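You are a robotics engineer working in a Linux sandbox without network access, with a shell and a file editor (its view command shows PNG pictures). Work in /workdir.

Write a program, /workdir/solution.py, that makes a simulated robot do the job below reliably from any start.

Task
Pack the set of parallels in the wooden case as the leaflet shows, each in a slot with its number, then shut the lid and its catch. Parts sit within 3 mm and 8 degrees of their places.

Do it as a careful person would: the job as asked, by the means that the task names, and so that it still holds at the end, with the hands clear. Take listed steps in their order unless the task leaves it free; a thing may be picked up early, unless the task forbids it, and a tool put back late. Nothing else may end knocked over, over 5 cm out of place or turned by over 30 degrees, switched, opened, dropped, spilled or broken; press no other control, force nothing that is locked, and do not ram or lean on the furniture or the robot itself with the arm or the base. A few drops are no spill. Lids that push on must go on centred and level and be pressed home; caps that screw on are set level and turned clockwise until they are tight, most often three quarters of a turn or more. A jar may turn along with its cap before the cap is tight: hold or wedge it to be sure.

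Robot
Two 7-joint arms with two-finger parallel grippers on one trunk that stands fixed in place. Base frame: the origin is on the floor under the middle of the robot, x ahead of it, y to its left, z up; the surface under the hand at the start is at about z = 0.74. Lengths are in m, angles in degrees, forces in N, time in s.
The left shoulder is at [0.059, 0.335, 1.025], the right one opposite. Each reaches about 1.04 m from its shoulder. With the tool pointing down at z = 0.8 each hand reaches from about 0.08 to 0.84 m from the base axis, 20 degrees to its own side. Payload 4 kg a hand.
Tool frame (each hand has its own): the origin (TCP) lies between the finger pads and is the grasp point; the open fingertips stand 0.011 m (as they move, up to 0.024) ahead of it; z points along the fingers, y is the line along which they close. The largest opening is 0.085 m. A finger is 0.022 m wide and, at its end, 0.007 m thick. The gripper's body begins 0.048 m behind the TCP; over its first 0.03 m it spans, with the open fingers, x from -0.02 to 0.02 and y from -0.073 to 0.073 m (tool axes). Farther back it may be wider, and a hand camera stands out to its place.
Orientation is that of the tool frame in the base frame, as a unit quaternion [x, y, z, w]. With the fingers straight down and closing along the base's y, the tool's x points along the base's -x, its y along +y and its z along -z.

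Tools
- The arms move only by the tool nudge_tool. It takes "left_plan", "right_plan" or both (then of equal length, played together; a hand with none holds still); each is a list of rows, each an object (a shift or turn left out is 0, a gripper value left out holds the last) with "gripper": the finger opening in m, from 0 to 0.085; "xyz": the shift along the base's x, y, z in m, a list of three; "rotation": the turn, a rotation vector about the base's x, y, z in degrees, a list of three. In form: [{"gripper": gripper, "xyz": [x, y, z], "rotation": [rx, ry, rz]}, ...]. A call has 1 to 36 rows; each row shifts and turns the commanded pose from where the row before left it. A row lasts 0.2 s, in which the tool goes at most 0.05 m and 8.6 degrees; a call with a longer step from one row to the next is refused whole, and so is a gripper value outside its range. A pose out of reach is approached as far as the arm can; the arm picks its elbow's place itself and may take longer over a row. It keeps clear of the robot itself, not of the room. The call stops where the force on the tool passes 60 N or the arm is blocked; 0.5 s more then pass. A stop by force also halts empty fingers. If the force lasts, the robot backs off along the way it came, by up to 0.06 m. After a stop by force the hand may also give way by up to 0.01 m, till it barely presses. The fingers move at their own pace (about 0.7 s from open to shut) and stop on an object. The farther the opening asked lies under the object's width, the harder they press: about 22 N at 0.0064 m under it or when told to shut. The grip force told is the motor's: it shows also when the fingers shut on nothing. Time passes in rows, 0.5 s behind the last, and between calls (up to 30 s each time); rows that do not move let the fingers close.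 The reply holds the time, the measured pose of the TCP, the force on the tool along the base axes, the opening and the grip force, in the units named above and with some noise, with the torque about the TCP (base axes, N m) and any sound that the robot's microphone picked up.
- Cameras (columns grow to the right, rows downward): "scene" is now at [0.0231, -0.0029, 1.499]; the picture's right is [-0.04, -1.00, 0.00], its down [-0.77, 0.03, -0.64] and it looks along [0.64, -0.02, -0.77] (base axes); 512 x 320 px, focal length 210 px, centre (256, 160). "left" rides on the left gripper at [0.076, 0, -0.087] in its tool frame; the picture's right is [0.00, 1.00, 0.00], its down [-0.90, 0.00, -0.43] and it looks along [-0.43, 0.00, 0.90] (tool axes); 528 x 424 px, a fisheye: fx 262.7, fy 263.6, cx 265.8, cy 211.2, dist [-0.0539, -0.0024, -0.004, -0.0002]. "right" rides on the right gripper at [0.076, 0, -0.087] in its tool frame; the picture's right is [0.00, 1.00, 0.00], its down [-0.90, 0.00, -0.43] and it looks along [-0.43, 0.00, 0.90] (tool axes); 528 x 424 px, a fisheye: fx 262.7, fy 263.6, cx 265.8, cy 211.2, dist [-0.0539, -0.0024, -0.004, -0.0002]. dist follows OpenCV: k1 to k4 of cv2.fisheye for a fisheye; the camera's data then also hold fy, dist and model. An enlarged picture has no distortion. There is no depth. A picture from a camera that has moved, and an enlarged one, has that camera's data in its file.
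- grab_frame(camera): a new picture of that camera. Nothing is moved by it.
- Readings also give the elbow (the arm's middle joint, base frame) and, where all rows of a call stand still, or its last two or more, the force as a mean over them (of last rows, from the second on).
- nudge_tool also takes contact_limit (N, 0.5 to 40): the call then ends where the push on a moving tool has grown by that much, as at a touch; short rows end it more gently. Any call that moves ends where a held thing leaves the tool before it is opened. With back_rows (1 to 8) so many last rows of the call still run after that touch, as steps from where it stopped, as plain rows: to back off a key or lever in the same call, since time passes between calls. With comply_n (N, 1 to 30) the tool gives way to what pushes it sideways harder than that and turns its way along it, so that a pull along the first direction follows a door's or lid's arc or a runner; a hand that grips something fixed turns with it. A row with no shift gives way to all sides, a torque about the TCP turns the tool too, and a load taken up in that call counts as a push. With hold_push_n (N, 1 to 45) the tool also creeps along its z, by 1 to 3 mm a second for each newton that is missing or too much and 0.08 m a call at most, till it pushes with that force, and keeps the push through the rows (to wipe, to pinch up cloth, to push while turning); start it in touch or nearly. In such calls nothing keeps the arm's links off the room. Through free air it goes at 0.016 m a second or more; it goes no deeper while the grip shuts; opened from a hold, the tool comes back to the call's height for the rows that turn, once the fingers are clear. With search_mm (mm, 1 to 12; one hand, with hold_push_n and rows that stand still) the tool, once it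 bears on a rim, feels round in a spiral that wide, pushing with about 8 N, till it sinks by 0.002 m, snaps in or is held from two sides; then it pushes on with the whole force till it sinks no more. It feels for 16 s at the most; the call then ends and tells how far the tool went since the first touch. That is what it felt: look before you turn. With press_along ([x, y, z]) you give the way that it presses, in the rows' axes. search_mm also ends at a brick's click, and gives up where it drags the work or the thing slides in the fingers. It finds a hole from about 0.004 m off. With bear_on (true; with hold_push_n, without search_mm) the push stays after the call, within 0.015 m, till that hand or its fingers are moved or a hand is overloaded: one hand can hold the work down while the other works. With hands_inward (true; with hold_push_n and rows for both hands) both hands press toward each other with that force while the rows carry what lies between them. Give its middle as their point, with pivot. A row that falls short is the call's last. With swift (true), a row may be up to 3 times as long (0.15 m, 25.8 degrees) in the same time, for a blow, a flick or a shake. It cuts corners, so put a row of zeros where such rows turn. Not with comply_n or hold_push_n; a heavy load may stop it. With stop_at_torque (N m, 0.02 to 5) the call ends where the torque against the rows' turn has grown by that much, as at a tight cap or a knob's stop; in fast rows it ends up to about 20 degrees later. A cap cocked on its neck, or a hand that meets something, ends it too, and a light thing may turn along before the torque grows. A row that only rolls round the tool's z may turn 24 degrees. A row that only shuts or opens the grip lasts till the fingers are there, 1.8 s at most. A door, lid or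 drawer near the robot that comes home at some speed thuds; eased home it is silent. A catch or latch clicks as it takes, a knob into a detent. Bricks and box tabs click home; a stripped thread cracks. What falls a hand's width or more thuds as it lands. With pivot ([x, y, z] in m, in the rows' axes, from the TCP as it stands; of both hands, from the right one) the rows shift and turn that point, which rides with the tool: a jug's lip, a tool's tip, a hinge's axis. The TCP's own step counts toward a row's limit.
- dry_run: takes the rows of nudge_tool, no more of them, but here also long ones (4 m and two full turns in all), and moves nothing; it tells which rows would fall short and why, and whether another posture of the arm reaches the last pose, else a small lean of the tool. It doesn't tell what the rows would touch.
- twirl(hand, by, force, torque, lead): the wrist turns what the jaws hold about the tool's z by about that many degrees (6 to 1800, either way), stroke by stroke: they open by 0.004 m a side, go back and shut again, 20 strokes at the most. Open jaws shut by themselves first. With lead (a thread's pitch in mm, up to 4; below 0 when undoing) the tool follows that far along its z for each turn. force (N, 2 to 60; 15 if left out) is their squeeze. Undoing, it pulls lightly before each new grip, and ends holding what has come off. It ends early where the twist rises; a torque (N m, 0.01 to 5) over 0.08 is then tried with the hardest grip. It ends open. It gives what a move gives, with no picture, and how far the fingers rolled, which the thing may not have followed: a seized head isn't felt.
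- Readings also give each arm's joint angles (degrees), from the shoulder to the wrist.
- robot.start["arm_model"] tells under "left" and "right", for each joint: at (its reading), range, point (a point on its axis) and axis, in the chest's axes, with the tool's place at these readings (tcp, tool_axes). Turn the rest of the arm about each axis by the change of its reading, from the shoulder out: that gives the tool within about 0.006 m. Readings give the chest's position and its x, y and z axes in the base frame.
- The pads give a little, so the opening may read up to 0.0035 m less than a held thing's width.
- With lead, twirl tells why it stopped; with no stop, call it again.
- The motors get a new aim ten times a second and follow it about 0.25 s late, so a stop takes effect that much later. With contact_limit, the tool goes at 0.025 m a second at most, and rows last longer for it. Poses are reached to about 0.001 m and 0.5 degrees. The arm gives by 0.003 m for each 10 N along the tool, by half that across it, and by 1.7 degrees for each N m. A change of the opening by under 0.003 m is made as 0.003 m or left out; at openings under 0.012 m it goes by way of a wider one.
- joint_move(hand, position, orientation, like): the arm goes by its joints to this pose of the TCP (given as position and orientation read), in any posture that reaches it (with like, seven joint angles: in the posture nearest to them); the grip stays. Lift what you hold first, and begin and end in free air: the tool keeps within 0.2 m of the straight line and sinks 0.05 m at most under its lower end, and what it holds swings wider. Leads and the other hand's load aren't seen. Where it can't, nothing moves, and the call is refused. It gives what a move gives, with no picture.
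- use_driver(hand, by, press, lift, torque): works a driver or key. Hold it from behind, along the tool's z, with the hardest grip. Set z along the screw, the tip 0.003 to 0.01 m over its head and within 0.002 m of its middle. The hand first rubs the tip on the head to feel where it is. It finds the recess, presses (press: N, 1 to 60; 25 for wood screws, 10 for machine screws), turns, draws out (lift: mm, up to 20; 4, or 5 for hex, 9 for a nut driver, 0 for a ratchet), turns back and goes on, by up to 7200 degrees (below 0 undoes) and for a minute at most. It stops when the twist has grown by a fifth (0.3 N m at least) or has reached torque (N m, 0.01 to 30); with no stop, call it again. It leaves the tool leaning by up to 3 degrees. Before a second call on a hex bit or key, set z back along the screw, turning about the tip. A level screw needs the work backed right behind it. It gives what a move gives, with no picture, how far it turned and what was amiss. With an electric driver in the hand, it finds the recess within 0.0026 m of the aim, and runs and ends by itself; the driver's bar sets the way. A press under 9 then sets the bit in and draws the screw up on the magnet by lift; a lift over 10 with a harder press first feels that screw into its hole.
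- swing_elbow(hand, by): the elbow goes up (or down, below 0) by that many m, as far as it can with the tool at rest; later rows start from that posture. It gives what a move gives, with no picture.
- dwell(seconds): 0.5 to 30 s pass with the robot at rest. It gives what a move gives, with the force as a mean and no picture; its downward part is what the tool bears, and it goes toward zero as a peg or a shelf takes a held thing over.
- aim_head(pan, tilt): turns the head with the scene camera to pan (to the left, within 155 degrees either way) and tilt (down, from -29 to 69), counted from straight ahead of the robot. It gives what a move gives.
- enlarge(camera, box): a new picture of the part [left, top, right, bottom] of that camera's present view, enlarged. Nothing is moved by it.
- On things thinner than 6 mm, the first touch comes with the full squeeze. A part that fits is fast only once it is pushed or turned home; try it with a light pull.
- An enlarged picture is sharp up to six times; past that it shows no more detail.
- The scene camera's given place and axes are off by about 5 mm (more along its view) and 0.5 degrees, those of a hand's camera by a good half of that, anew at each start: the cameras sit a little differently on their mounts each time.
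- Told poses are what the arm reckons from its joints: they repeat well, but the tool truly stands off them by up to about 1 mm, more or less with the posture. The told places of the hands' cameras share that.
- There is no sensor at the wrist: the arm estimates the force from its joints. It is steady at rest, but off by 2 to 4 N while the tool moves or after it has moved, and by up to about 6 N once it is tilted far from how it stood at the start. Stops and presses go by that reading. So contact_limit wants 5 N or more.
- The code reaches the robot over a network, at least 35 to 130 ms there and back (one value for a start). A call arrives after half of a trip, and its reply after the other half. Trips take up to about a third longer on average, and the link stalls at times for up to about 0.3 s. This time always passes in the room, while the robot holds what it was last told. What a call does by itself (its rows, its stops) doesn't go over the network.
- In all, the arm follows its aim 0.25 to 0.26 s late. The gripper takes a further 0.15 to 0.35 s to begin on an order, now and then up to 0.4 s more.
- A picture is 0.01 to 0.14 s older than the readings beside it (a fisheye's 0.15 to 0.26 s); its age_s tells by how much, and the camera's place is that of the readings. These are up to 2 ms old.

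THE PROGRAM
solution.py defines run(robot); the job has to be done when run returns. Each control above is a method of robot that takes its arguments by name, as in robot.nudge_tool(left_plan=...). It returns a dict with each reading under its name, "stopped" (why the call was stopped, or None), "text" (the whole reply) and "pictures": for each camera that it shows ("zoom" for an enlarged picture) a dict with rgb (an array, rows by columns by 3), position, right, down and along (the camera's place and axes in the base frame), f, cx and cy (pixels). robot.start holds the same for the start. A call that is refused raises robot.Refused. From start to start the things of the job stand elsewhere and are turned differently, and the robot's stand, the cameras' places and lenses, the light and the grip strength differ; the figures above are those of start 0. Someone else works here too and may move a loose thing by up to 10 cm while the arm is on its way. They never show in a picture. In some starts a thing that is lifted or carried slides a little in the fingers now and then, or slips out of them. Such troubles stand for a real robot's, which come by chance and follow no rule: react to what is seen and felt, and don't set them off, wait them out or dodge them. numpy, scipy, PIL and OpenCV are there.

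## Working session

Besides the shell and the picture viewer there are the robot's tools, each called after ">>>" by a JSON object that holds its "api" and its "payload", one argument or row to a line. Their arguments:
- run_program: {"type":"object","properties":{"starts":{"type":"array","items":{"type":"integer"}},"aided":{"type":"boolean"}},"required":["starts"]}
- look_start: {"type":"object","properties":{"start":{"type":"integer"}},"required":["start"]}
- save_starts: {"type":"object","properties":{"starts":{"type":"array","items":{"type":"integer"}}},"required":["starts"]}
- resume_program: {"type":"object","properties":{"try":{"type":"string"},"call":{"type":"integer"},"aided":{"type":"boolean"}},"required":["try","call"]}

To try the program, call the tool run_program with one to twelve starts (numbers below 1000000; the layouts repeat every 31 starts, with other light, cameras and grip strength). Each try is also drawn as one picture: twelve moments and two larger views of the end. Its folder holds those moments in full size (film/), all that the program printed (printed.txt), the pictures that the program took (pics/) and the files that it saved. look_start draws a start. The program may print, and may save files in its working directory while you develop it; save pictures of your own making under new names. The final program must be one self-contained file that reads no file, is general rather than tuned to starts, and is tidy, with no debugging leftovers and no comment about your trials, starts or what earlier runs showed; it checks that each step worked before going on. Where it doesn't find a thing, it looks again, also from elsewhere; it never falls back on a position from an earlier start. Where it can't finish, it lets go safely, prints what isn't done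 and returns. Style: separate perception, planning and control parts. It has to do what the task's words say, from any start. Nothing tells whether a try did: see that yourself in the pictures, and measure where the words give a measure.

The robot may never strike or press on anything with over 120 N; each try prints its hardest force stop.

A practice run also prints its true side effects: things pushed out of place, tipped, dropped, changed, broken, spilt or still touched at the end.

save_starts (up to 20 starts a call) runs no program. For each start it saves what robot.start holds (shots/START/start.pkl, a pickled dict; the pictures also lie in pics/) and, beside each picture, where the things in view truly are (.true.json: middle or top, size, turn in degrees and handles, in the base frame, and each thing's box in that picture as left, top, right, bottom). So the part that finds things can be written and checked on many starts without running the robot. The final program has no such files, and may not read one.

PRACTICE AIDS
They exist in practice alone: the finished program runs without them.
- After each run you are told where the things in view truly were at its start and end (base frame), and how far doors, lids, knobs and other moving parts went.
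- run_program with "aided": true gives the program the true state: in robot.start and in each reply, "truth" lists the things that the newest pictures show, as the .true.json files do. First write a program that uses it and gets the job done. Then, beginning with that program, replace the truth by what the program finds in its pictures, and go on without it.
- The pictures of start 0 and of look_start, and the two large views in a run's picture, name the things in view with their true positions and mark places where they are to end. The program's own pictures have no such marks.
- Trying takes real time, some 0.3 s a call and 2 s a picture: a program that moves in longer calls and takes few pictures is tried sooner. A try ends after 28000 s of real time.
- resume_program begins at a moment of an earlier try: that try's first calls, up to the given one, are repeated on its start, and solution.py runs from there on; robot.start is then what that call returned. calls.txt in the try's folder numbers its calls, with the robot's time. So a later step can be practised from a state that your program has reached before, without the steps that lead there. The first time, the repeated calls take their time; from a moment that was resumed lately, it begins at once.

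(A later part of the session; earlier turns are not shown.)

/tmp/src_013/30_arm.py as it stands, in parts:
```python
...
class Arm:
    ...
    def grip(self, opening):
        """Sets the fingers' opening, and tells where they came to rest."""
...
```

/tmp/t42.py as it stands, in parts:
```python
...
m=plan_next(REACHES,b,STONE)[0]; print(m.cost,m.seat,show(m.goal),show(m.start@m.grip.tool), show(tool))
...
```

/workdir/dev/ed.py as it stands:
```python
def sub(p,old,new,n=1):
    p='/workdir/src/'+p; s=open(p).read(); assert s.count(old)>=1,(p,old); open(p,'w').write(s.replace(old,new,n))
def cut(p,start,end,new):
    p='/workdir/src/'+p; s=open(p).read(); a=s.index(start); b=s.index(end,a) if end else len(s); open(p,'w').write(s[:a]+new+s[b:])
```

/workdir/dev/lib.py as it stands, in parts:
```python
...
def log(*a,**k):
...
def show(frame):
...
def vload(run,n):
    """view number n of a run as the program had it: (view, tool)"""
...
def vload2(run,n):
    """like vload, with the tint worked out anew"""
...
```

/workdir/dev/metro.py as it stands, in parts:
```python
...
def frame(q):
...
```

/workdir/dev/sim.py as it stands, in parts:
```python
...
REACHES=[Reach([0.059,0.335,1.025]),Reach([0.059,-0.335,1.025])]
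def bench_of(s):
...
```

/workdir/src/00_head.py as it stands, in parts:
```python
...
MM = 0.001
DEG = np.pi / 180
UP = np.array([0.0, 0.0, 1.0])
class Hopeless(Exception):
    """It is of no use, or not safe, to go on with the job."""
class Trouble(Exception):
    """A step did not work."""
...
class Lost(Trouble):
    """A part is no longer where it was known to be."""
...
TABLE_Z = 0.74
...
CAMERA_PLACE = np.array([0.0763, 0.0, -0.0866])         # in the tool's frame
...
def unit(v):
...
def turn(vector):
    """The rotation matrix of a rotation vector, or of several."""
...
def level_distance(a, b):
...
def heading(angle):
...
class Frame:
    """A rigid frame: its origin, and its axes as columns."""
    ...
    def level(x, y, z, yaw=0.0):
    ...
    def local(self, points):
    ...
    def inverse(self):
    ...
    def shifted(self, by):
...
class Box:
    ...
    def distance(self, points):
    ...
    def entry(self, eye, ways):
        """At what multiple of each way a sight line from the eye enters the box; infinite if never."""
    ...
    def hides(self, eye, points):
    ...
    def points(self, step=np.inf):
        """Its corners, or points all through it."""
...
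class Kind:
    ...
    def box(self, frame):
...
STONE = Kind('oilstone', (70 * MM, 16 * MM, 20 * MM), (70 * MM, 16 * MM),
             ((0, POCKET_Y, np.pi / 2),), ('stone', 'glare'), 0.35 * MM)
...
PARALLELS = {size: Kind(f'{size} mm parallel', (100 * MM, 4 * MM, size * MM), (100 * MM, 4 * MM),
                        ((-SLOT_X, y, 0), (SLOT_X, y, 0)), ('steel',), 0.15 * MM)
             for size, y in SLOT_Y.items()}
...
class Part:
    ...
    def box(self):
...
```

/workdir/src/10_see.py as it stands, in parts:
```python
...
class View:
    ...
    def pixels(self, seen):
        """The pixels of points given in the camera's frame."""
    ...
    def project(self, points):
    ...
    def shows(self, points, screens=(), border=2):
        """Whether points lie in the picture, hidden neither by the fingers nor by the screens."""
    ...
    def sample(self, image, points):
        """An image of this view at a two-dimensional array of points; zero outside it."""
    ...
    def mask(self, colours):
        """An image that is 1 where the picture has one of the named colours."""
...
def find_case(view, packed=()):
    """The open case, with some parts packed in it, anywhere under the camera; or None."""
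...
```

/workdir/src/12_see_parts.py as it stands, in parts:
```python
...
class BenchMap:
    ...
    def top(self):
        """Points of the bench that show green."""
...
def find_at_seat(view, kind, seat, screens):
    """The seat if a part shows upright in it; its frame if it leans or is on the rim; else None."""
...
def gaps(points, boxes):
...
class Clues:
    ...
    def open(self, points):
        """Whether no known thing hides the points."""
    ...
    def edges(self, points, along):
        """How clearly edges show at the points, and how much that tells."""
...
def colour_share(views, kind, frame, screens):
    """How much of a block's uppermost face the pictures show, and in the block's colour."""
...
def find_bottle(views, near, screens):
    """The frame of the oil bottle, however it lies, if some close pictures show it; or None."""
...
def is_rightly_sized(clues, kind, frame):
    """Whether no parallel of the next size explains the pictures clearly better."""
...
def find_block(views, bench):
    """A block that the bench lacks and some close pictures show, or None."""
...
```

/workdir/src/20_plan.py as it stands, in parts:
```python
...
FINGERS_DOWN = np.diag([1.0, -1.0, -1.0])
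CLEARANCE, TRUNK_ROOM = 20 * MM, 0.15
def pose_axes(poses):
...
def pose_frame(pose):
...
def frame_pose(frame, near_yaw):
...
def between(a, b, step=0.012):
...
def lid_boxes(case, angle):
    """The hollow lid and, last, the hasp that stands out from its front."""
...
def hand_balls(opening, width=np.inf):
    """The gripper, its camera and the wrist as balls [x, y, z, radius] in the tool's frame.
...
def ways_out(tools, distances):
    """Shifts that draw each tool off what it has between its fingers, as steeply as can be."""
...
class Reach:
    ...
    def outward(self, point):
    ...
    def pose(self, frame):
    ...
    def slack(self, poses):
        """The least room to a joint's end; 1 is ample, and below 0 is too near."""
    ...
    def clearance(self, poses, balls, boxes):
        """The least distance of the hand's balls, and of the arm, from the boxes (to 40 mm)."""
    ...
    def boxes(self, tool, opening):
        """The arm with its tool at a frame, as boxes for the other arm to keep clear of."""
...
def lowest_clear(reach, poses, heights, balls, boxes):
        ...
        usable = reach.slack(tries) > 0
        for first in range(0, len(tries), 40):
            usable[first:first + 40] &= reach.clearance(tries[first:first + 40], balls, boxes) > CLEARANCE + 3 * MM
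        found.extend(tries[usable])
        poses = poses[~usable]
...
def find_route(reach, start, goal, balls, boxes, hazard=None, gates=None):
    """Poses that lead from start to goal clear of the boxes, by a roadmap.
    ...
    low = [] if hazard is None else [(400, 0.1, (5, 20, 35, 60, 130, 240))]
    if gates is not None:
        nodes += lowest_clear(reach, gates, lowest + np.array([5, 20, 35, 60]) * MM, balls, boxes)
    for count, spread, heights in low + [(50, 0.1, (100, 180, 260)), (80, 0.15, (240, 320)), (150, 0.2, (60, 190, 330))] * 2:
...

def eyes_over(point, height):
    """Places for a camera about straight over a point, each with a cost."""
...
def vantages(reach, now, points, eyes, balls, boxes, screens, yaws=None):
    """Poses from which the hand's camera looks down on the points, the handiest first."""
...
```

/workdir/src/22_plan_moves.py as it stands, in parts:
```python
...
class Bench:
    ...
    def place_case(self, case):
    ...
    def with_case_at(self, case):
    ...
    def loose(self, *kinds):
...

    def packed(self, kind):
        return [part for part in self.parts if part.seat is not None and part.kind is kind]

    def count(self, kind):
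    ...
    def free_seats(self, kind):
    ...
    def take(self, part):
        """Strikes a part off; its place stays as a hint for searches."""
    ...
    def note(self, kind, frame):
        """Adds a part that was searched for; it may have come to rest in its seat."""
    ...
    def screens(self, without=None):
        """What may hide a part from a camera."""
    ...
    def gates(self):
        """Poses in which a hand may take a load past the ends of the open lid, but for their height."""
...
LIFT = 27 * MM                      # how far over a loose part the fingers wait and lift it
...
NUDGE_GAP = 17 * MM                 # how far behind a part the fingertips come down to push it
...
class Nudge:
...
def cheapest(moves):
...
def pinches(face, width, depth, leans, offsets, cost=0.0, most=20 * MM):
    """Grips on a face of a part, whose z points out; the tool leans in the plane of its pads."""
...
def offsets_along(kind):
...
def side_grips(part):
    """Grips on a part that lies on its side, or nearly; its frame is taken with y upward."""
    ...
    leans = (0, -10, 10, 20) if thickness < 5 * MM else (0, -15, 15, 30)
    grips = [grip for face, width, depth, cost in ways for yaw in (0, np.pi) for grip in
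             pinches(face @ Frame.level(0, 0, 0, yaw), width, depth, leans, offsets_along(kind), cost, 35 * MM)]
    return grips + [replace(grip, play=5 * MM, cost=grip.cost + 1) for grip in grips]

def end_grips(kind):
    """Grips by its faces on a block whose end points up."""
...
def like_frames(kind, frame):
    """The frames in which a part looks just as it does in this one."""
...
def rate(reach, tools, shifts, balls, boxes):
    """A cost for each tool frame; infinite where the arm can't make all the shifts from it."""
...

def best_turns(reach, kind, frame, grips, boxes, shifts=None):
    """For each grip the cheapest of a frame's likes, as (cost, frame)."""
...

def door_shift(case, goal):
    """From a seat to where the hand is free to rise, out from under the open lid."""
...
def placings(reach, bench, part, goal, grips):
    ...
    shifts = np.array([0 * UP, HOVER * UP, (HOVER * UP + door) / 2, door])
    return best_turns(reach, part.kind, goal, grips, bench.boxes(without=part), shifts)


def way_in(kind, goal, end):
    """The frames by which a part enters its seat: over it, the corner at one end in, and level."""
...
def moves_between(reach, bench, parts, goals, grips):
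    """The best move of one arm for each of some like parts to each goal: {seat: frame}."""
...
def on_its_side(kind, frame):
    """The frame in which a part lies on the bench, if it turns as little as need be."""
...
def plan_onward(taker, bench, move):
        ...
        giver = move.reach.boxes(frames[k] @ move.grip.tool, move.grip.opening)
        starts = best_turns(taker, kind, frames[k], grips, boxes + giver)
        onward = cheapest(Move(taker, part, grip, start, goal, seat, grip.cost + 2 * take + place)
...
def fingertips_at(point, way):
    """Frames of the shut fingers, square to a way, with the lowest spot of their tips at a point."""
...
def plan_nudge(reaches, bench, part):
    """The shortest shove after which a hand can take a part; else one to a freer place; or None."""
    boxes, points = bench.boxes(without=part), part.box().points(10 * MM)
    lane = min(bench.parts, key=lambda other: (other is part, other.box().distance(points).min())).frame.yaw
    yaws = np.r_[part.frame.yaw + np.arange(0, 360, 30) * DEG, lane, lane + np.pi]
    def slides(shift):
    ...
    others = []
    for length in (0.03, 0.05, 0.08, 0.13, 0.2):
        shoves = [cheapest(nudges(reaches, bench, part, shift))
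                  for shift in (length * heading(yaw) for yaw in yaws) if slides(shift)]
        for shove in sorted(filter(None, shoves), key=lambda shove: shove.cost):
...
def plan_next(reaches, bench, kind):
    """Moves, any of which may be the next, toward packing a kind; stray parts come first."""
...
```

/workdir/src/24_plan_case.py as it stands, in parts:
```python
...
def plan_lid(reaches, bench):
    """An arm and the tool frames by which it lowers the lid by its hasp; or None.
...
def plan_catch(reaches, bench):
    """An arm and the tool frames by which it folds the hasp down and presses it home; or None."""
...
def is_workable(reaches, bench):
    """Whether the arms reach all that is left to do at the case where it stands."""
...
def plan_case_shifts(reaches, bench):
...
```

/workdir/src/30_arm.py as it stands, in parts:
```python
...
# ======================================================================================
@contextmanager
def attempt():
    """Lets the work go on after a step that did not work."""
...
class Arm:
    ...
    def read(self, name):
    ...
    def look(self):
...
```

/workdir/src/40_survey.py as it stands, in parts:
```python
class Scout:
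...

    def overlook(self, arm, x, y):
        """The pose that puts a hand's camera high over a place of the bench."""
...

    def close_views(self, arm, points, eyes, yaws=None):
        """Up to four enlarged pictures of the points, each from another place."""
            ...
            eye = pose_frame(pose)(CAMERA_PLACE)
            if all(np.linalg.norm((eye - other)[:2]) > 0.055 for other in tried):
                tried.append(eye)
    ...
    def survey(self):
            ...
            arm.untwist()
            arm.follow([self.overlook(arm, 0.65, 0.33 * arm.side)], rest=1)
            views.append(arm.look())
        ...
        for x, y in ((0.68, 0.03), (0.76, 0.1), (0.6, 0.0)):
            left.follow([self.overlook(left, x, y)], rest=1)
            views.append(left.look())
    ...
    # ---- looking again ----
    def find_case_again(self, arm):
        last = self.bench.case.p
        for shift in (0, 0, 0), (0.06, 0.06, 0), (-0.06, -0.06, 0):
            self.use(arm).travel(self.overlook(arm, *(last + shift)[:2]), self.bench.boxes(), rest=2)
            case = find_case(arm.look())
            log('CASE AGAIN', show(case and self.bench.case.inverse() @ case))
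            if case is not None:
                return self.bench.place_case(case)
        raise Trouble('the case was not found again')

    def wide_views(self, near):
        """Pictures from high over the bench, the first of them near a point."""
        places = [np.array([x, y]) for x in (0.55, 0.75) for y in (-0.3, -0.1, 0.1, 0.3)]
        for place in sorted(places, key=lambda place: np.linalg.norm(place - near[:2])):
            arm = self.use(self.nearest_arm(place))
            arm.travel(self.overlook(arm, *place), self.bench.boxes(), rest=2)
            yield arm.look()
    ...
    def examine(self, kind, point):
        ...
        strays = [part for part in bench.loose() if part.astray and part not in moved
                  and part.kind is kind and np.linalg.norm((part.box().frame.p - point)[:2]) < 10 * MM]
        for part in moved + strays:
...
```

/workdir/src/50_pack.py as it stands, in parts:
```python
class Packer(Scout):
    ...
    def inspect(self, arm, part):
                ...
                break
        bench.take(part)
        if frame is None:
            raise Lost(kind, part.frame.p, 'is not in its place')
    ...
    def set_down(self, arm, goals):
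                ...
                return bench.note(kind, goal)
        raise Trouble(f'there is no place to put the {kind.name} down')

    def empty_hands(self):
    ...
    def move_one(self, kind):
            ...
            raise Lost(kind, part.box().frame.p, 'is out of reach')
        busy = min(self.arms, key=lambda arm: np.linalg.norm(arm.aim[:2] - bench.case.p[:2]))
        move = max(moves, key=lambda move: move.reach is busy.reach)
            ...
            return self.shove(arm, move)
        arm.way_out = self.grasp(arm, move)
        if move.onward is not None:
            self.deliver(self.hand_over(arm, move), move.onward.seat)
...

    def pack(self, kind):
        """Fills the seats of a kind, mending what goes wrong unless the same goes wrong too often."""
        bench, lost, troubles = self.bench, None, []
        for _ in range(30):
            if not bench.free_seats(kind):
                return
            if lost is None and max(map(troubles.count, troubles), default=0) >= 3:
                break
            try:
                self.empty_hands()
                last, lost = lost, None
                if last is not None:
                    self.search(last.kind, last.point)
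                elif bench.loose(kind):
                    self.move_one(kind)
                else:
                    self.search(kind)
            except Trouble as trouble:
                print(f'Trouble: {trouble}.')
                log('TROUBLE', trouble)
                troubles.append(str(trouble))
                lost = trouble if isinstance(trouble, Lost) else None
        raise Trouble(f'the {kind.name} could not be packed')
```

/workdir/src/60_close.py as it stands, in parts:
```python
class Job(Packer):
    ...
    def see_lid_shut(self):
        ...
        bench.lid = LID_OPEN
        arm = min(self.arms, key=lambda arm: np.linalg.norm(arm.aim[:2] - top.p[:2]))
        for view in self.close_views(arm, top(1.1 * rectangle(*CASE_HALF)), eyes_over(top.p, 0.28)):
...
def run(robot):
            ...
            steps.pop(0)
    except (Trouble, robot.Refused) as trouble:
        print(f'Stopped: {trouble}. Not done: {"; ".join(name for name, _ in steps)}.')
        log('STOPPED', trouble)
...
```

```bash
cd /workdir; export OMP_NUM_THREADS=1; cat > /tmp/e.py <<'E'
exec(open('/workdir/dev/ed.py').read())
# overlook -> planning, reachable
cut('40_survey.py',"    def overlook(self, arm, x, y):","    def close_views(",'''    def check_time(self):
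        if max(arm.reading['time_s'] for arm in self.arms) > TIME_LIMIT:
            raise Hopeless('the job takes too long')

''')
sub('20_plan.py',"def eyes_over(point, height):",'''def overlook(reach, x, y):
    """The pose that puts a hand's camera high over a place of the bench, or as near as it gets."""
    eye = np.array([x, y, TABLE_Z + 0.45])
    out = heading(reach.outward(eye))
    poses = np.array([np.r_[eye - back * out, 0.0, 20 * DEG * out[:2]] for back in np.arange(0, 0.3, 0.02)])
    poses[:, :3] -= pose_axes(poses) @ CAMERA_PLACE
    return poses[np.minimum(reach.slack(poses), 0.0).argmax()]


def eyes_over(point, height):''')
sub('40_survey.py',"self.overlook(arm, 0.65,","overlook(arm.reach, 0.65,")
sub('40_survey.py',"self.overlook(left, x, y)","overlook(left.reach, x, y)")
sub('40_survey.py',"self.overlook(arm, *place)","overlook(arm.reach, *place)")
cut('40_survey.py',"    def find_case_again(","    def wide_views(",'''    def find_case_again(self, arm):
        bench = self.bench
        for shift in (0.0, 0.0), (0.06, 0.06), (-0.06, -0.06):
            self.use(arm).travel(overlook(arm.reach, *bench.case.p[:2] + shift), bench.boxes(), rest=2)
            case = find_case(arm.look(), bench.packed())
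            log('CASE AGAIN', show(case and bench.case.inverse() @ case))
            if case is not None:
                return bench.place_case(case)
        raise Hopeless('the open case was not found again')

''')
sub('22_plan_moves.py','''    def packed(self, kind):
        return [part for part in self.parts if part.seat is not None and part.kind is kind]
''','''    def packed(self, *kinds):
        return [part for part in self.parts if part.seat is not None and (not kinds or part.kind in kinds)]
''')
sub('30_arm.py','''@contextmanager
def attempt():''','''TIME_LIMIT = 2400.0                 # seconds, after which no further mending is begun


@contextmanager
def attempt():''')
sub('40_survey.py',"np.linalg.norm((eye - other)[:2])","level_distance(eye, other)")
sub('40_survey.py',"np.linalg.norm(place - near[:2])","level_distance(place, near)")
sub('40_survey.py',"np.linalg.norm((part.box().frame.p - point)[:2])","level_distance(part.box().frame.p, point)")
sub('50_pack.py',"np.linalg.norm(arm.aim[:2] - bench.case.p[:2])","level_distance(arm.aim, bench.case.p)")
sub('60_close.py',"np.linalg.norm(arm.aim[:2] - top.p[:2])","level_distance(arm.aim, top.p)")

# slide out from under the lid
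cut('22_plan_moves.py',"def best_turns(","def door_shift(",'''def best_turns(reach, kind, frame, grips, boxes, shifts, rises=(0, 15 * MM, 30 * MM)):
    """For each grip the cheapest of a frame's likes, as (cost, frame).

    The hand has to make the shifts from there, and after each to draw back by the rises.
    """
    frames, best = like_frames(kind, frame), []
    for spans, group in itertools.groupby(grips, key=lambda grip: (grip.opening, grip.width)):
        group = list(group)
        tools = [like @ grip.tool for grip in group for like in frames]
        ways = np.hstack([shift + ways_out(tools, rises) for shift in shifts])
        costs = rate(reach, tools, ways, hand_balls(*spans), boxes).reshape(len(group), -1)
        best += [(row.min(), frames[row.argmin()]) for row in costs]
    return best


def can_slide(bench, part, shift):
    """Whether a part can be shifted without running into anything or nearing the bench's edge."""
    swept = part.box().points(10 * MM) + np.linspace(0, 1, 20)[:, None, None] * shift
    rooms = [box.distance(swept).min(axis=1) for box in bench.boxes(without=part)]
    outside = bench.top.distance(swept).max(axis=1)
    return (all(room.min() > min(room[0], 0) - 1.5 * MM for room in rooms)
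            and outside[-1] < max(outside[0], -0.06))


def slide_clear(bench, part):
    """The least level shift after which a part can be lifted without catching the lid; or None."""
    rising = part.box().points(5 * MM) + np.linspace(0, LIFT + 8 * MM, 8)[:, None, None] * UP
    ways = [heading(part.frame.yaw + a * DEG) for a in (0, 180, 90, 270, 45, 135, 225, 315)]
    for shift in [0 * UP] + [length * MM * way for length in range(20, 81, 15) for way in ways]:
        room = gaps(rising + shift, lid_boxes(bench.case, bench.lid)).min(axis=1)
        needed = 8 * MM if shift.any() else min(max(room[0], 0) - MM, 6 * MM)
        if room[1:].min() > needed and (not shift.any() or can_slide(bench, part, shift)):
            return shift
    return None


def takings(reach, bench, part, grips):
    slide = slide_clear(bench, part)
    if slide is None:
        return [(np.inf, part.frame)] * len(grips)
    shifts = np.linspace(0 * UP, slide, 3 if slide.any() else 1)
    return best_turns(reach, part.kind, part.frame, grips, bench.boxes(without=part), shifts)


''')
sub('22_plan_moves.py',"bench.boxes(without=part), shifts)\n\n\ndef way_in","bench.boxes(without=part), shifts, [0])\n\n\ndef way_in")
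sub('22_plan_moves.py',"best_turns(taker, kind, frames[k], grips, boxes + giver)","best_turns(taker, kind, frames[k], grips, boxes + giver, [0 * UP])")
cut('22_plan_moves.py',"    boxes, points = bench.boxes(without=part), part.box().points(10 * MM)\n    lane","    for length in (0.03, 0.05",'''    points, others = part.box().points(10 * MM), []
    beside = min(bench.parts, key=lambda other: (other is part, other.box().distance(points).min()))
    yaws = np.r_[part.frame.yaw + np.arange(0, 360, 30) * DEG, beside.frame.yaw, beside.frame.yaw + np.pi]
''')
sub('22_plan_moves.py',"for yaw in yaws) if slides(shift)]","for yaw in yaws) if can_slide(bench, part, shift)]")
sub('50_pack.py','''        arm.way_out = self.grasp(arm, move)
''','''        slide = slide_clear(bench, move.part)
        out = self.grasp(arm, move)
        if slide.any() and not arm.shift(slide, 0.025, contact_limit=10):
            arm.release(move.grip.opening)
            arm.shift(out)
            raise Lost(kind, arm.tool.p, 'is stuck under the lid')
        arm.way_out = out
''')
# last resort when there is no free place
sub('50_pack.py','''        raise Trouble(f'there is no place to put the {kind.name} down')
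''','''        arm.shift((TABLE_Z - arm.tool.p[2]) * UP, 0.025, contact_limit=8)
        arm.release(grip.opening)
        arm.shift(LIFT * UP)
        raise Lost(kind, arm.tool.p, 'was laid down where it was')
''')
cut('50_pack.py',"    def pack(self, kind):",None,'''    def pack(self, kind):
        """Fills the seats of a kind, mending what goes wrong unless the same goes wrong too often."""
        bench, lost, troubles = self.bench, None, []
        while bench.free_seats(kind):
            self.check_time()
            if lost is None and max(map(troubles.count, troubles), default=0) >= 3 or len(troubles) > 15:
                raise Trouble(f'the {kind.name} could not be packed')
            try:
                self.empty_hands()
                last, lost = lost, None
                if last is not None:
                    self.search(last.kind, last.point)
                elif bench.loose(kind):
                    self.move_one(kind)
                else:
                    self.search(kind)
            except Missing:
                raise
            except Trouble as trouble:
                print(f'Trouble: {trouble}.')
                log('TROUBLE', trouble)
                troubles.append(str(trouble))
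                lost = trouble if isinstance(trouble, Lost) else None


''')
sub('60_close.py',"    except (Trouble, robot.Refused) as trouble:\n        print(f'Stopped","    except (Hopeless, Trouble, robot.Refused) as trouble:\n        print(f'Stopped")
E
python3 /tmp/e.py; cat > /tmp/t.py <<'E'
exec(open('/workdir/dev/sim.py').read())
for r,(x,y) in ((0,(0.65,0.33)),(1,(0.65,-0.33)),(0,(0.68,0.03)),(0,(0.76,0.1)),(0,(0.6,0)),(0,(0.75,0.1)),(0,(0.55,0.3)),(1,(0.75,0.15)),(1,(0.8,0.2)),(0,(0.85,-0.2))):
    p=overlook(REACHES[r],x,y); print(r,x,y,pose_frame(p)(CAMERA_PLACE),REACHES[r].slack(p))
v,tool=vload('027_start82',21); b=v.bench; part=b.loose(STONE)[0]
print(show(b.case.inverse()@part.frame), slide_clear(b,part))
t=time.time(); m=plan_next(REACHES,b,STONE)[0]; print(time.time()-t,type(m).__name__,m.cost,m.seat,show(m.goal),show(m.start@m.grip.tool))
slide=slide_clear(b,part)
b.take(part); held=Part(STONE,m.grip.tool.inverse()); p=held.box().points(15*MM)
balls=np.vstack([hand_balls(0.016),np.c_[p,np.zeros(len(p))]]); r=m.reach
start=r.pose((m.start@m.grip.tool).shifted(slide+ways_out([m.start@m.grip.tool],[LIFT])[0,0])); goal=r.pose(m.goal.shifted(LIFT*UP)@m.grip.tool)
route=find_route(r,start,goal,balls,b.boxes(),b.hazard,b.gates())
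print(start); 
for a,c in zip([start]+route,route): print(c,(r.clearance(between(a,c),balls,b.boxes())/MM).round())
for s in range(31):
    b=bench_of(s); print(s,[(p.kind.name[:2],slide_clear(b,p)) for p in b.parts if slide_clear(b,p) is None or slide_clear(b,p).any()],end='; ')
E
python3 /tmp/t.py
```

```text
0 0.65 0.33 [0.65 0.33 1.19] [4.5682]
1 0.65 -0.33 [ 0.65 -0.33  1.19] [4.5682]
0 0.68 0.03 [0.68 0.03 1.19] [2.3197]
0 0.76 0.1 [0.76 0.1  1.19] [1.1101]
0 0.6 0 [0.6  0.   1.19] [3.7254]
0 0.75 0.1 [0.75 0.1  1.19] [1.3778]
0 0.55 0.3 [0.55 0.3  1.19] [4.2017]
1 0.75 0.15 [0.6845 0.104  1.19  ] [0.036]
1 0.8 0.2 [0.6703 0.1063 1.19  ] [0.3123]
0 0.85 -0.2 [ 0.6843 -0.088   1.19  ] [0.3316]
[79.15, 165.93, -7.98, 0.0, 0.0, -45.84] [-0.0017 -0.035   0.    ]
2.533792495727539 Move 4.636125371638733 None [500.0, -160.0, 760.0, -0.0, -0.0, -90.0] [625.12, -169.56, 775.72, -149.19, 66.02, 39.98]
[ 0.6234 -0.2045  0.8027 -0.8333 -0.3521  0.3875]
[ 0.5645 -0.2241  0.8348 -1.0239 -0.0361  0.2605] [16. 17. 18. 19. 20. 22. 22. 22. 22. 23. 23. 24. 25.]
[ 0.5236 -0.2074  0.8348 -1.2155 -0.0992  0.3712] [25. 27. 24. 23. 22. 24. 26. 30.]
[ 0.5    -0.2028  0.8027 -1.5708  0.      0.5236] [30. 29. 29. 29. 28. 28. 28. 28. 27.]
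0 []; 1 []; 2 []; 3 []; 4 []; 5 []; 6 []; 7 []; 8 [('34', array([-0.  , -0.02,  0.  ]))]; 9 []; 10 []; 11 [('46', array([-0.  , -0.02,  0.  ])), ('34', array([-0.  , -0.02,  0.  ]))]; 12 []; 13 []; 14 []; 15 []; 16 []; 17 []; 18 []; 19 []; 20 []; 21 []; 22 []; 23 []; 24 []; 25 []; 26 []; 27 []; 28 []; 29 [('26', array([-0.02,  0.  ,  0.  ]))]; 30 []; 
```

```bash
cd /workdir; export OMP_NUM_THREADS=1; cat > /tmp/t.py <<'E'
exec(open('/workdir/dev/sim.py').read())
def prof(b,tag):
    for p in b.loose():
        rising = p.box().points(5 * MM) + np.linspace(0, LIFT + 8 * MM, 8)[:, None, None] * UP
        room=gaps(rising,lid_boxes(b.case,b.lid)).min(axis=1)
        if room.min()<0.015: print(tag,p.kind.name,(room/MM).round(1),slide_clear(b,p))
for s in range(31):
    b=bench_of(s); prof(b,s)
    if s in (8,11,29,30): print(s,'case',b.case.p,b.case.yaw/DEG,plan_case_shifts(REACHES,b))
for run in ('022_start70','026_start73'):
    for n in (12,45): prof(vload(run,n)[0].bench,(run,n))
E
python3 /tmp/t.py; grep DRAG runs/022_start70/log.txt runs/026_start73/log.txt
```

```text
8 34 mm parallel [9.5 8.6 7.8 6.9 6.  5.1 4.3 3.4] [-0.   -0.02  0.  ]
8 case [ 0.7205 -0.1156  0.768 ] 150.0 [array([-0.025,  0.025,  0.   ])]
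11 38 mm parallel [15.8 14.9 14.1 13.2 12.3 11.5 10.6  9.7] [0. 0. 0.]
11 46 mm parallel [8.9 8.1 7.2 6.3 5.5 4.6 3.7 2.9] [-0.   -0.02  0.  ]
11 34 mm parallel [ 5.6  4.7  3.8  3.   2.1  1.2  0.4 -0.5] [-0.   -0.02  0.  ]
11 case [0.6155 0.03   0.768 ] 170.0 []
14 30 mm parallel [16.  15.8 15.6 15.4 15.2 15.1 15.  15. ] [0. 0. 0.]
25 34 mm parallel [15.6 14.8 13.9 13.  12.2 11.3 10.4  9.6] [0. 0. 0.]
29 26 mm parallel [ 0.8 -0.1 -1.  -1.8 -2.7 -3.6 -3.7 -3.7] [-0.02  0.    0.  ]
29 38 mm parallel [2.1 2.1 2.1 2.1 2.1 2.1 2.1 2.1] [0. 0. 0.]
29 case [ 0.6646 -0.0078  0.768 ] 126.0 [array([-0.   ,  0.025,  0.   ]), array([-0.1,  0. ,  0. ])]
30 case [ 0.66   -0.0455  0.768 ] 81.0 [array([-0.05,  0.  ,  0.  ])]
('022_start70', 12) 34 mm parallel [10.3  9.4  8.6  7.7  6.8  6.   5.1  4.2] [-0.   -0.02  0.  ]
('022_start70', 45) 34 mm parallel [17.3 16.5 15.6 14.7 13.9 13.  12.1 11.2] [0. 0. 0.]
('026_start73', 12) 38 mm parallel [16.6 15.8 14.9 14.  13.1 12.3 11.4 10.5] [0. 0. 0.]
('026_start73', 12) 46 mm parallel [10.5  9.6  8.7  7.9  7.   6.1  5.3  4.4] [ 0.   -0.02  0.  ]
('026_start73', 12) 34 mm parallel [8.1 7.3 6.4 5.5 4.7 3.8 2.9 2.1] [ 0.   -0.02  0.  ]
('026_start73', 45) 38 mm parallel [16.3 15.4 14.5 13.7 12.8 11.9 11.1 10.2] [0. 0. 0.]
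('026_start73', 45) 34 mm parallel [7.8 6.9 6.  5.2 4.3 3.4 2.6 1.7] [ 0.   -0.02  0.  ]
runs/022_start70/log.txt: 276.6 v036 DRAG [array([-0.025,  0.025,  0.   ])] 1.0641829739914022
runs/026_start73/log.txt: 218.6 v034 DRAG [] None
```

```bash
cd /workdir; export OMP_NUM_THREADS=1; cat > /tmp/e.py <<'E'
exec(open('/workdir/dev/ed.py').read())
cut('22_plan_moves.py',"    outside = bench.top.distance(swept).max(axis=1)","def slide_clear(",'''    outside = bench.top.distance(swept).max(axis=1)
    if min(room[0] for room in rooms) < -4 * MM and abs(unit(shift) @ part.frame.R[:, 0]) < 0.95:
        return False                # it stands in a groove
    return (all(room.min() > min(room[0], 0) - 1.5 * MM for room in rooms)
            and outside[-1] < max(outside[0], -0.06))


''')
E
python3 /tmp/e.py; cat > /tmp/t.py <<'E'
exec(open('/workdir/dev/sim.py').read())
for s in range(int(sys.argv[1]),31,2):
    b=bench_of(s); t=time.time(); legs=plan_case_shifts(REACHES,b)
    if legs: b.place_case(b.case.shifted(sum(legs)))
    sl=[(p.kind.name[:2],slide_clear(b,p)) for p in b.parts if slide_clear(b,p) is None or slide_clear(b,p).any()]
    print(s,[(l[:2]/MM).round().tolist() for l in legs],sl,is_workable(REACHES,b),round(time.time()-t),flush=True)
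E
(python3 /tmp/t.py 0 > /tmp/o1 2>&1 & python3 /tmp/t.py 1 > /tmp/o2 2>&1; wait); cat /tmp/o1 /tmp/o2 | sort -n
```

```text
0 [] [] True 2
1 [[-75.0, 0.0]] [] True 11
2 [[-50.0, 0.0]] [] True 4
3 [[-25.0, 0.0]] [] True 4
4 [[-125.0, -50.0]] [] True 19
5 [] [] True 2
6 [] [] True 2
7 [] [] True 3
8 [[-25.0, 25.0]] [] True 4
9 [] [] True 3
10 [[-25.0, 0.0]] [] True 4
11 [] [('46', array([-0.  , -0.02,  0.  ])), ('34', array([-0.  , -0.02,  0.  ]))] True 3
12 [] [] True 3
13 [] [] True 3
14 [[-0.0, 25.0]] [] True 2
15 [[-0.0, -25.0]] [] True 4
16 [] [] True 2
17 [[-25.0, 0.0]] [] True 4
18 [] [] True 2
19 [[-150.0, 0.0]] [] True 5
20 [] [] True 2
21 [] [] True 3
22 [[-100.0, 0.0]] [] True 16
23 [] [] True 3
24 [] [] True 2
25 [[-60.0, 50.0], [-140.0, 0.0]] [] True 19
26 [] [] True 3
27 [] [] True 2
28 [] [] True 3
29 [[-0.0, 25.0], [-100.0, 0.0]] [] True 7
30 [[-50.0, 0.0]] [] True 8
```

```bash
cd /workdir; python3 dev/final.py; awk 'length>110 && !/log\(/ {print FILENAME": "FNR": "$0}' src/*.py
```

```text
2616 lines
LONG 797 116 columns, rows = view.project(points[self.open(points[None])[
LONG 803 115 return np.linalg.norm(points - self.view.camera.p, axis=-1) 
LONG 820 113 likely = (np.abs(middles[:, 2] - TABLE_Z - 0.055) < 0.055) &
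LONG 834 115 if len(frames) < 24 and all(np.abs(frame.local(tips) * [0.04
LONG 849 115 inner = np.array(list(itertools.product(np.linspace(-0.9, 0.
LONG 855 119 clear, weight = clue.edges(middles[:, None] + local @ axes.t
LONG 868 118 middles = edge.p - np.einsum('nij,nj->ni', axes, np.repeat([
LONG 870 112 under, around = [gaps(points, boxes[:1] + [box for box in bo
LONG 901 117 ways = [UP] + ([unit(cap - body.mean(axis=0)), unit((cap - b
LONG 937 114 return np.mean([view.sample(view.mask(kind.colours), points)
LONG 970 113 for run in ((0,) if kind is STONE else (0, 2)) for edge in e
LONG 980 116 if rate > 0.2 and colour_share(views, kind, frame, screens) 
LONG 1154 115 usable[first:first + 40] &= reach.clearance(tries[first:firs
LONG 1217 121 nodes = [start, goal] + [pose for pose, free in zip(exits, r
LONG 1222 125 for count, spread, heights in low + [(50, 0.1, (100, 180, 26
LONG 1262 117 eyes = [(eye, cost + lost.mean()) for (eye, cost), lost in z
LONG 1371 118 near = sum(weight * np.exp(-np.maximum(box.distance(points),
LONG 1502 112 pinches(face @ Frame.level(0, 0, 0, yaw), width, depth, lean
LONG 1675 115 able = [reach for reach in reaches if np.isfinite(min(cost f
LONG 1679 114 move = cheapest(m for reach in able for m in moves_between(r
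LONG 1725 132 grips, plans = side_grips(part) + (end_grips(part.kind) if a
LONG 1728 112 for grip, (cost, start) in zip(grips, takings(giver, bench, 
LONG 1759 121 touches += [(eye - box.entry(eye, -UP) * UP, True, 1 - flatn
LONG 1761 112 tools, path = fingertips_at(point, way), np.linspace(0 * way
LONG 1852 122 axes = bench.case.R @ turn([lean, 0.0, 0.0]) @ turn([0.0, ti
LONG 1884 116 if legs is not None and is_workable(reaches, bench.with_case
LONG 2002 111 return self.play(np.array([frame_pose(f, self.aim[3]) + lag 
LONG 2271 114 arm.travel(arm.reach.pose(move.start.shifted(out) @ grip.too
LONG 2388 114 for pose in vantages(arm.reach, arm.aim, points, eyes, arm.b
unused __call__
unused __matmul__
src/12_see_parts.py: 219:             columns, rows = view.project(points[self.open(points[None])[0]]).round().clip(0, size - 1).astype(int).T
src/12_see_parts.py: 225:         return np.linalg.norm(points - self.view.camera.p, axis=-1) < self.view.sample(self.depth, points) + 3 * MM
src/12_see_parts.py: 242:     likely = (np.abs(middles[:, 2] - TABLE_Z - 0.055) < 0.055) & (sizes > 0.25 * length) & (sizes < 1.1 * length)
src/12_see_parts.py: 256:         if len(frames) < 24 and all(np.abs(frame.local(tips) * [0.04, 1, 1]).max() > 2.5 * MM for frame in frames):
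src/12_see_parts.py: 271:     inner = np.array(list(itertools.product(np.linspace(-0.9, 0.9, 10), (-1, 1), (-0.65, -0.2, 0.2, 0.65)))) * half
src/12_see_parts.py: 277:         clear, weight = clue.edges(middles[:, None] + local @ axes.transpose(0, 2, 1), axes[:, :, runs].swapaxes(1, 2))
src/12_see_parts.py: 290:     middles = edge.p - np.einsum('nij,nj->ni', axes, np.repeat([[0, 1, 1], [0, -1, 1]], 120, axis=0)[:, order] * half)
src/12_see_parts.py: 292:     under, around = [gaps(points, boxes[:1] + [box for box in boxes if box.distance(edge.p) < 0.11]).min(axis=1)
src/12_see_parts.py: 323:     ways = [UP] + ([unit(cap - body.mean(axis=0)), unit((cap - body.mean(axis=0)) * [1, 1, 0])] if len(body) else [])
src/12_see_parts.py: 359:     return np.mean([view.sample(view.mask(kind.colours), points) * view.shows(points, screens) for view in views])
src/12_see_parts.py: 392:                   for run in ((0,) if kind is STONE else (0, 2)) for edge in edges(kind.size[run], kind.colours)]
src/12_see_parts.py: 403:         if rate > 0.2 and colour_share(views, kind, frame, screens) > 0.25 and is_rightly_sized(clues, kind, frame):
src/20_plan.py: 166:             usable[first:first + 40] &= reach.clearance(tries[first:first + 40], balls, boxes) > CLEARANCE + 3 * MM
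src/20_plan.py: 229:     nodes = [start, goal] + [pose for pose, free in zip(exits, reach.clearance(exits, balls, boxes)) if free > min(room)]
src/20_plan.py: 234:     for count, spread, heights in low + [(50, 0.1, (100, 180, 260)), (80, 0.15, (240, 320)), (150, 0.2, (60, 190, 330))] * 2:
src/20_plan.py: 274:     eyes = [(eye, cost + lost.mean()) for (eye, cost), lost in zip(eyes, hidden) if lost[len(points):].mean() < 0.55]
src/22_plan_moves.py: 93:         near = sum(weight * np.exp(-np.maximum(box.distance(points), 0) / (1.5 * scatter)) for weight, box in clutter)
src/22_plan_moves.py: 225:              pinches(face @ Frame.level(0, 0, 0, yaw), width, depth, leans, offsets_along(kind), cost, 35 * MM)]
src/22_plan_moves.py: 398:     able = [reach for reach in reaches if np.isfinite(min(cost for cost, _ in takings(reach, bench, part, grips)))]
src/22_plan_moves.py: 402:             move = cheapest(m for reach in able for m in moves_between(reach, bench, [part], {None: goal}, grips))
src/22_plan_moves.py: 448:     grips, plans = side_grips(part) + (end_grips(part.kind) if abs(part.frame.R[2, 0]) > 0.4 and not part.kind.is_round else []), []
src/22_plan_moves.py: 451:                  for grip, (cost, start) in zip(grips, takings(giver, bench, part, grips)) if np.isfinite(cost)]
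src/22_plan_moves.py: 482:         touches += [(eye - box.entry(eye, -UP) * UP, True, 1 - flatness) for eye in eyes if box.hides(eye, eye - 2 * UP)]
src/22_plan_moves.py: 484:         tools, path = fingertips_at(point, way), np.linspace(0 * way, shift + (not on_top) * NUDGE_GAP * way, 7)
src/24_plan_case.py: 55:         axes = bench.case.R @ turn([lean, 0.0, 0.0]) @ turn([0.0, tilt, 0.0]) @ turn(side * np.pi / 2 * UP) @ FINGERS_DOWN
src/24_plan_case.py: 88:         if legs is not None and is_workable(reaches, bench.with_case_at(bench.case.shifted(shift + [spare, 0, 0]))):
src/30_arm.py: 103:         return self.play(np.array([frame_pose(f, self.aim[3]) + lag for f in frames + frames[-1:]]), **options)
src/50_pack.py: 8:         arm.travel(arm.reach.pose(move.start.shifted(out) @ grip.tool), self.boxes_for(arm), grip.opening, rest=2)
src/50_pack.py: 129:             for pose in vantages(arm.reach, arm.aim, points, eyes, arm.balls(), bench.boxes(), bench.lid_boxes()):
```

```bash
cd /workdir; export OMP_NUM_THREADS=1; cat > /tmp/e.py <<'E'
exec(open('/workdir/dev/ed.py').read())
P='12_see_parts.py'
sub(P,'''            columns, rows = view.project(points[self.open(points[None])[0]]).round().clip(0, size - 1).astype(int).T
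''','''            pixels = view.project(points[self.open(points[None])[0]])
            columns, rows = pixels.round().clip(0, size - 1).astype(int).T
''')
sub(P,'''        return np.linalg.norm(points - self.view.camera.p, axis=-1) < self.view.sample(self.depth, points) + 3 * MM
''','''        depth = np.linalg.norm(points - self.view.camera.p, axis=-1)
        return depth < self.view.sample(self.depth, points) + 3 * MM
''')
sub(P,'''    likely = (np.abs(middles[:, 2] - TABLE_Z - 0.055) < 0.055) & (sizes > 0.25 * length) & (sizes < 1.1 * length)
''','''    heights = middles[:, 2] - TABLE_Z
    likely = (heights > 0) & (heights < 0.11) & (sizes > 0.25 * length) & (sizes < 1.1 * length)
''')
sub(P,'''        if len(frames) < 24 and all(np.abs(frame.local(tips) * [0.04, 1, 1]).max() > 2.5 * MM for frame in frames):
''','''        apart = (np.abs(frame.local(tips) * [0.04, 1, 1]).max() > 2.5 * MM for frame in frames)
        if len(frames) < 24 and all(apart):
''')
sub(P,'''    inner = np.array(list(itertools.product(np.linspace(-0.9, 0.9, 10), (-1, 1), (-0.65, -0.2, 0.2, 0.65)))) * half
''','''    inner = half * list(itertools.product(np.linspace(-0.9, 0.9, 10), (-1, 1), (-0.65, -0.2, 0.2, 0.65)))
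''')
sub(P,'''        clear, weight = clue.edges(middles[:, None] + local @ axes.transpose(0, 2, 1), axes[:, :, runs].swapaxes(1, 2))
''','''        points = middles[:, None] + local @ axes.transpose(0, 2, 1)
        clear, weight = clue.edges(points, axes[:, :, runs].swapaxes(1, 2))
''')
sub(P,'''    middles = edge.p - np.einsum('nij,nj->ni', axes, np.repeat([[0, 1, 1], [0, -1, 1]], 120, axis=0)[:, order] * half)
''','''    corners = np.repeat([[0, 1, 1], [0, -1, 1]], 120, axis=0)[:, order] * half
    middles = edge.p - np.einsum('nij,nj->ni', axes, corners)
''')
sub(P,'''    under, around = [gaps(points, boxes[:1] + [box for box in boxes if box.distance(edge.p) < 0.11]).min(axis=1)
                     for boxes in (floors, solids)]
''','''    near = [boxes[:1] + [box for box in boxes if box.distance(edge.p) < 0.11] for boxes in (floors, solids)]
    under, around = [gaps(points, boxes).min(axis=1) for boxes in near]
''')
sub(P,'''    ways = [UP] + ([unit(cap - body.mean(axis=0)), unit((cap - body.mean(axis=0)) * [1, 1, 0])] if len(body) else [])
''','''    ways = [UP, *unit((cap - body.mean(axis=0)) * [[1, 1, 1], [1, 1, 0]])] if len(body) else [UP]
''')
sub(P,'''    return np.mean([view.sample(view.mask(kind.colours), points) * view.shows(points, screens) for view in views])
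''','''    return np.mean([view.sample(view.mask(kind.colours), points) * view.shows(points, screens)
                    for view in views])
''')
sub(P,'''                  for run in ((0,) if kind is STONE else (0, 2)) for edge in edges(kind.size[run], kind.colours)]
''','''                  for run in ((0,) if kind is STONE else (0, 2))
                  for edge in edges(kind.size[run], kind.colours)]
''')
sub(P,'''        if rate > 0.2 and colour_share(views, kind, frame, screens) > 0.25 and is_rightly_sized(clues, kind, frame):
''','''        if (rate > 0.2 and colour_share(views, kind, frame, screens) > 0.25
                and is_rightly_sized(clues, kind, frame)):
''')
P='20_plan.py'
sub(P,'''        for first in range(0, len(tries), 40):
            usable[first:first + 40] &= reach.clearance(tries[first:first + 40], balls, boxes) > CLEARANCE + 3 * MM
''','''        for some in (slice(first, first + 40) for first in range(0, len(tries), 40)):
            usable[some] &= reach.clearance(tries[some], balls, boxes) > CLEARANCE + 3 * MM
''')
sub(P,'''    nodes = [start, goal] + [pose for pose, free in zip(exits, reach.clearance(exits, balls, boxes)) if free > min(room)]
''','''    nodes = [start, goal, *np.array(exits)[reach.clearance(exits, balls, boxes) > min(room)]]
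''')
sub(P,'''    for count, spread, heights in low + [(50, 0.1, (100, 180, 260)), (80, 0.15, (240, 320)), (150, 0.2, (60, 190, 330))] * 2:
''','''    for count, spread, heights in low + 2 * high:
''')
sub(P,'''    if gates is not None:
''','''    high = [(50, 0.1, (100, 180, 260)), (80, 0.15, (240, 320)), (150, 0.2, (60, 190, 330))]
    if gates is not None:
''')
sub(P,'''    eyes = [(eye, cost + lost.mean()) for (eye, cost), lost in zip(eyes, hidden) if lost[len(points):].mean() < 0.55]
''','''    eyes = [(eye, cost + lost.mean()) for (eye, cost), lost in zip(eyes, hidden)
            if lost[len(points):].mean() < 0.55]
''')
P='22_plan_moves.py'
sub(P,'''        near = sum(weight * np.exp(-np.maximum(box.distance(points), 0) / (1.5 * scatter)) for weight, box in clutter)
''','''        near = sum(weight * np.exp(-np.maximum(box.distance(points), 0) / (1.5 * scatter))
                   for weight, box in clutter)
''')
sub(P,'''    grips = [grip for face, width, depth, cost in ways for yaw in (0, np.pi) for grip in
             pinches(face @ Frame.level(0, 0, 0, yaw), width, depth, leans, offsets_along(kind), cost, 35 * MM)]
''','''    grips = [grip for face, width, depth, cost in ways for side in (face, face @ Frame.level(0, 0, 0, np.pi))
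             for grip in pinches(side, width, depth, leans, offsets_along(kind), cost, 35 * MM)]
''')
sub(P,'''    able = [reach for reach in reaches if np.isfinite(min(cost for cost, _ in takings(reach, bench, part, grips)))]
''','''    able = [reach for reach in reaches
            if any(np.isfinite(cost) for cost, _ in takings(reach, bench, part, grips))]
''')
sub(P,'''            move = cheapest(m for reach in able for m in moves_between(reach, bench, [part], {None: goal}, grips))
''','''            move = cheapest(move for reach in able
                            for move in moves_between(reach, bench, [part], {None: goal}, grips))
''')
sub(P,'''    grips, plans = side_grips(part) + (end_grips(part.kind) if abs(part.frame.R[2, 0]) > 0.4 and not part.kind.is_round else []), []
''','''    on_end = abs(part.frame.R[2, 0]) > 0.4 and not part.kind.is_round
    grips, plans = side_grips(part) + (end_grips(part.kind) if on_end else []), []
''')
sub(P,'''                 for grip, (cost, start) in zip(grips, takings(giver, bench, part, grips)) if np.isfinite(cost)]
''','''                 for grip, (cost, start) in zip(grips, takings(giver, bench, part, grips)) if cost < np.inf]
''')
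sub(P,'''        touches += [(eye - box.entry(eye, -UP) * UP, True, 1 - flatness) for eye in eyes if box.hides(eye, eye - 2 * UP)]
''','''        touches += [(eye - box.entry(eye, -UP) * UP, True, 1 - flatness)
                    for eye in eyes if box.hides(eye, eye - 2 * UP)]
''')
sub(P,'''        tools, path = fingertips_at(point, way), np.linspace(0 * way, shift + (not on_top) * NUDGE_GAP * way, 7)
''','''        tools = fingertips_at(point, way)
        path = np.linspace(0 * way, shift if on_top else shift + NUDGE_GAP * way, 7)
''')
P='24_plan_case.py'
sub(P,'''        axes = bench.case.R @ turn([lean, 0.0, 0.0]) @ turn([0.0, tilt, 0.0]) @ turn(side * np.pi / 2 * UP) @ FINGERS_DOWN
''','''        swing = turn([lean, 0.0, 0.0]) @ turn([0.0, tilt, 0.0]) @ turn(side * np.pi / 2 * UP)
        axes = bench.case.R @ swing @ FINGERS_DOWN
''')
sub(P,'''        if legs is not None and is_workable(reaches, bench.with_case_at(bench.case.shifted(shift + [spare, 0, 0]))):
''','''        short_of_goal = bench.case.shifted(shift + [spare, 0, 0])
        if legs is not None and is_workable(reaches, bench.with_case_at(short_of_goal)):
''')
sub('30_arm.py','''        return self.play(np.array([frame_pose(f, self.aim[3]) + lag for f in frames + frames[-1:]]), **options)
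''','''        poses = [frame_pose(f, self.aim[3]) + lag for f in frames]
        return self.play(np.array(poses + poses[-1:]), **options)
''')
P='50_pack.py'
sub(P,'''        arm.travel(arm.reach.pose(move.start.shifted(out) @ grip.tool), self.boxes_for(arm), grip.opening, rest=2)
''','''        over = arm.reach.pose(move.start.shifted(out) @ grip.tool)
        arm.travel(over, self.boxes_for(arm), grip.opening, rest=2)
''')
cut(P,'''            for pose in vantages(arm.reach, arm.aim, points, eyes, arm.balls(), bench.boxes(), bench.lid_boxes()):''','''        bench.take(part)
        if frame is None:''','''            poses = vantages(arm.reach, arm.aim, points, eyes, arm.balls(), bench.boxes(), bench.lid_boxes())
            for pose in itertools.islice(poses, 1):
                arm.travel(pose, bench.boxes(), rest=2)
                view, found = self.measure_case(arm, points)
                frame = find_at_seat(view, kind, part.frame, bench.screens(without=part)) if found else None
                if frame is part.frame:
                    return
                if not found:
                    self.find_case_again(arm)
''')
E
python3 /tmp/e.py; python3 dev/final.py; dev/build.sh dev/log.py; cat > /tmp/t.py <<'E'
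exec(open('/workdir/dev/sim.py').read())
def log(*a,**k):
    if a: print(*a)
run='027_start62'
vs=[vload2(run,n)[0] for n in (17,18,19,20)]; b=vs[0].bench
p=find_block(vs,b); print(p and (p.kind.name,show(p.frame)))
run='027_start85'
import re
for l in open(f'/workdir/runs/{run}/log.txt'):
    if 'FOUND oil bottle' in l: n=int(re.search(r' v(\d+)',l).group(1)); print(l); break
vs=[vload2(run,k)[0] for k in range(n-3,n+1)]; b=vs[0].bench
near=np.r_[[float(x) for x in re.search(r'near \[(.*?)\]',l).group(1).split()],0.76]
print(show(find_bottle(vs,near,b.screens())))
b=bench_of(11); print(plan_lid(REACHES,replace(b,parts=[]))[0].shoulder, plan_catch(REACHES,replace(b,parts=[]))[0].shoulder)
k=PARALLELS[30]; b.take(b.loose(k)[0]); b.note(k,on_its_side(k,Frame.level(0.5,0.1,0.8,0.5)@Frame(np.zeros(3),turn([1.4,0,0]))))
t=time.time(); m=plan_next(REACHES,b,k); print([(type(x).__name__,x.cost) for x in m],time.time()-t)
t=time.time(); m=plan_nudge(REACHES,b,b.parts[-1]); print(m and (m.shift,m.on_top),time.time()-t)
E
python3 /tmp/t.py; python3 /tmp/t42.py | tail -3
```

```text
2637 lines
unused __call__
unused __matmul__
2700 solution.py
ATTR? arm shape 1134
  guess oilstone 0.4 0.42 [ 0.864 -0.175  0.75 ] [-0.  0.  1.] 0.76 True
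  guess oilstone 0.36 0.41 [ 0.864 -0.175  0.75 ] [ 0. -0.  1.] 0.76 True
  guess oilstone 0.34 0.42 [ 0.864 -0.174  0.75 ] [-0.  0.  1.] 0.78 True
  guess oilstone 0.32 0.41 [ 0.864 -0.175  0.75 ] [0. 0. 1.] 0.76 True
  guess oilstone 0.31 0.43 [ 0.864 -0.174  0.75 ] [0. 0. 1.] 0.77 True
  guess oilstone 0.28 0.38 [ 0.864 -0.175  0.75 ] [-0.  0.  1.] 0.76 True
('oilstone', [864.4, -174.44, 760.0, -0.0, -0.0, -179.58])
 107.9 v017 FOUND oil bottle near [0.4557 0.3828] 4 moved []

[452.69, 369.41, 784.0, 0.0, -0.0, -156.22]
[0.059 0.335 1.025] [0.059 0.335 1.025]
[('Move', np.float64(3.2761649915298756))] 1.8375945091247559
(array([ 0.047 , -0.0011,  0.    ]), False) 10.264210224151611
[ 0.6925 -0.2943  0.8648 -0.6819 -0.1831  0.4248] [-7. -6. -4.  3. 10. 17. 24. 23. 19. 19. 16. 17. 20. 23. 26. 29. 32.]
[ 0.5439 -0.232   0.8348 -0.9286 -0.134   0.4718] [32. 32. 31. 32. 33. 33. 31. 28. 25. 22. 19. 18. 17. 20. 25. 32. 32.]
[ 0.5    -0.2028  0.8027 -1.5708  0.      0.5236] [32. 30. 28. 28. 29. 30. 30. 29. 28. 28. 28. 27.]
```

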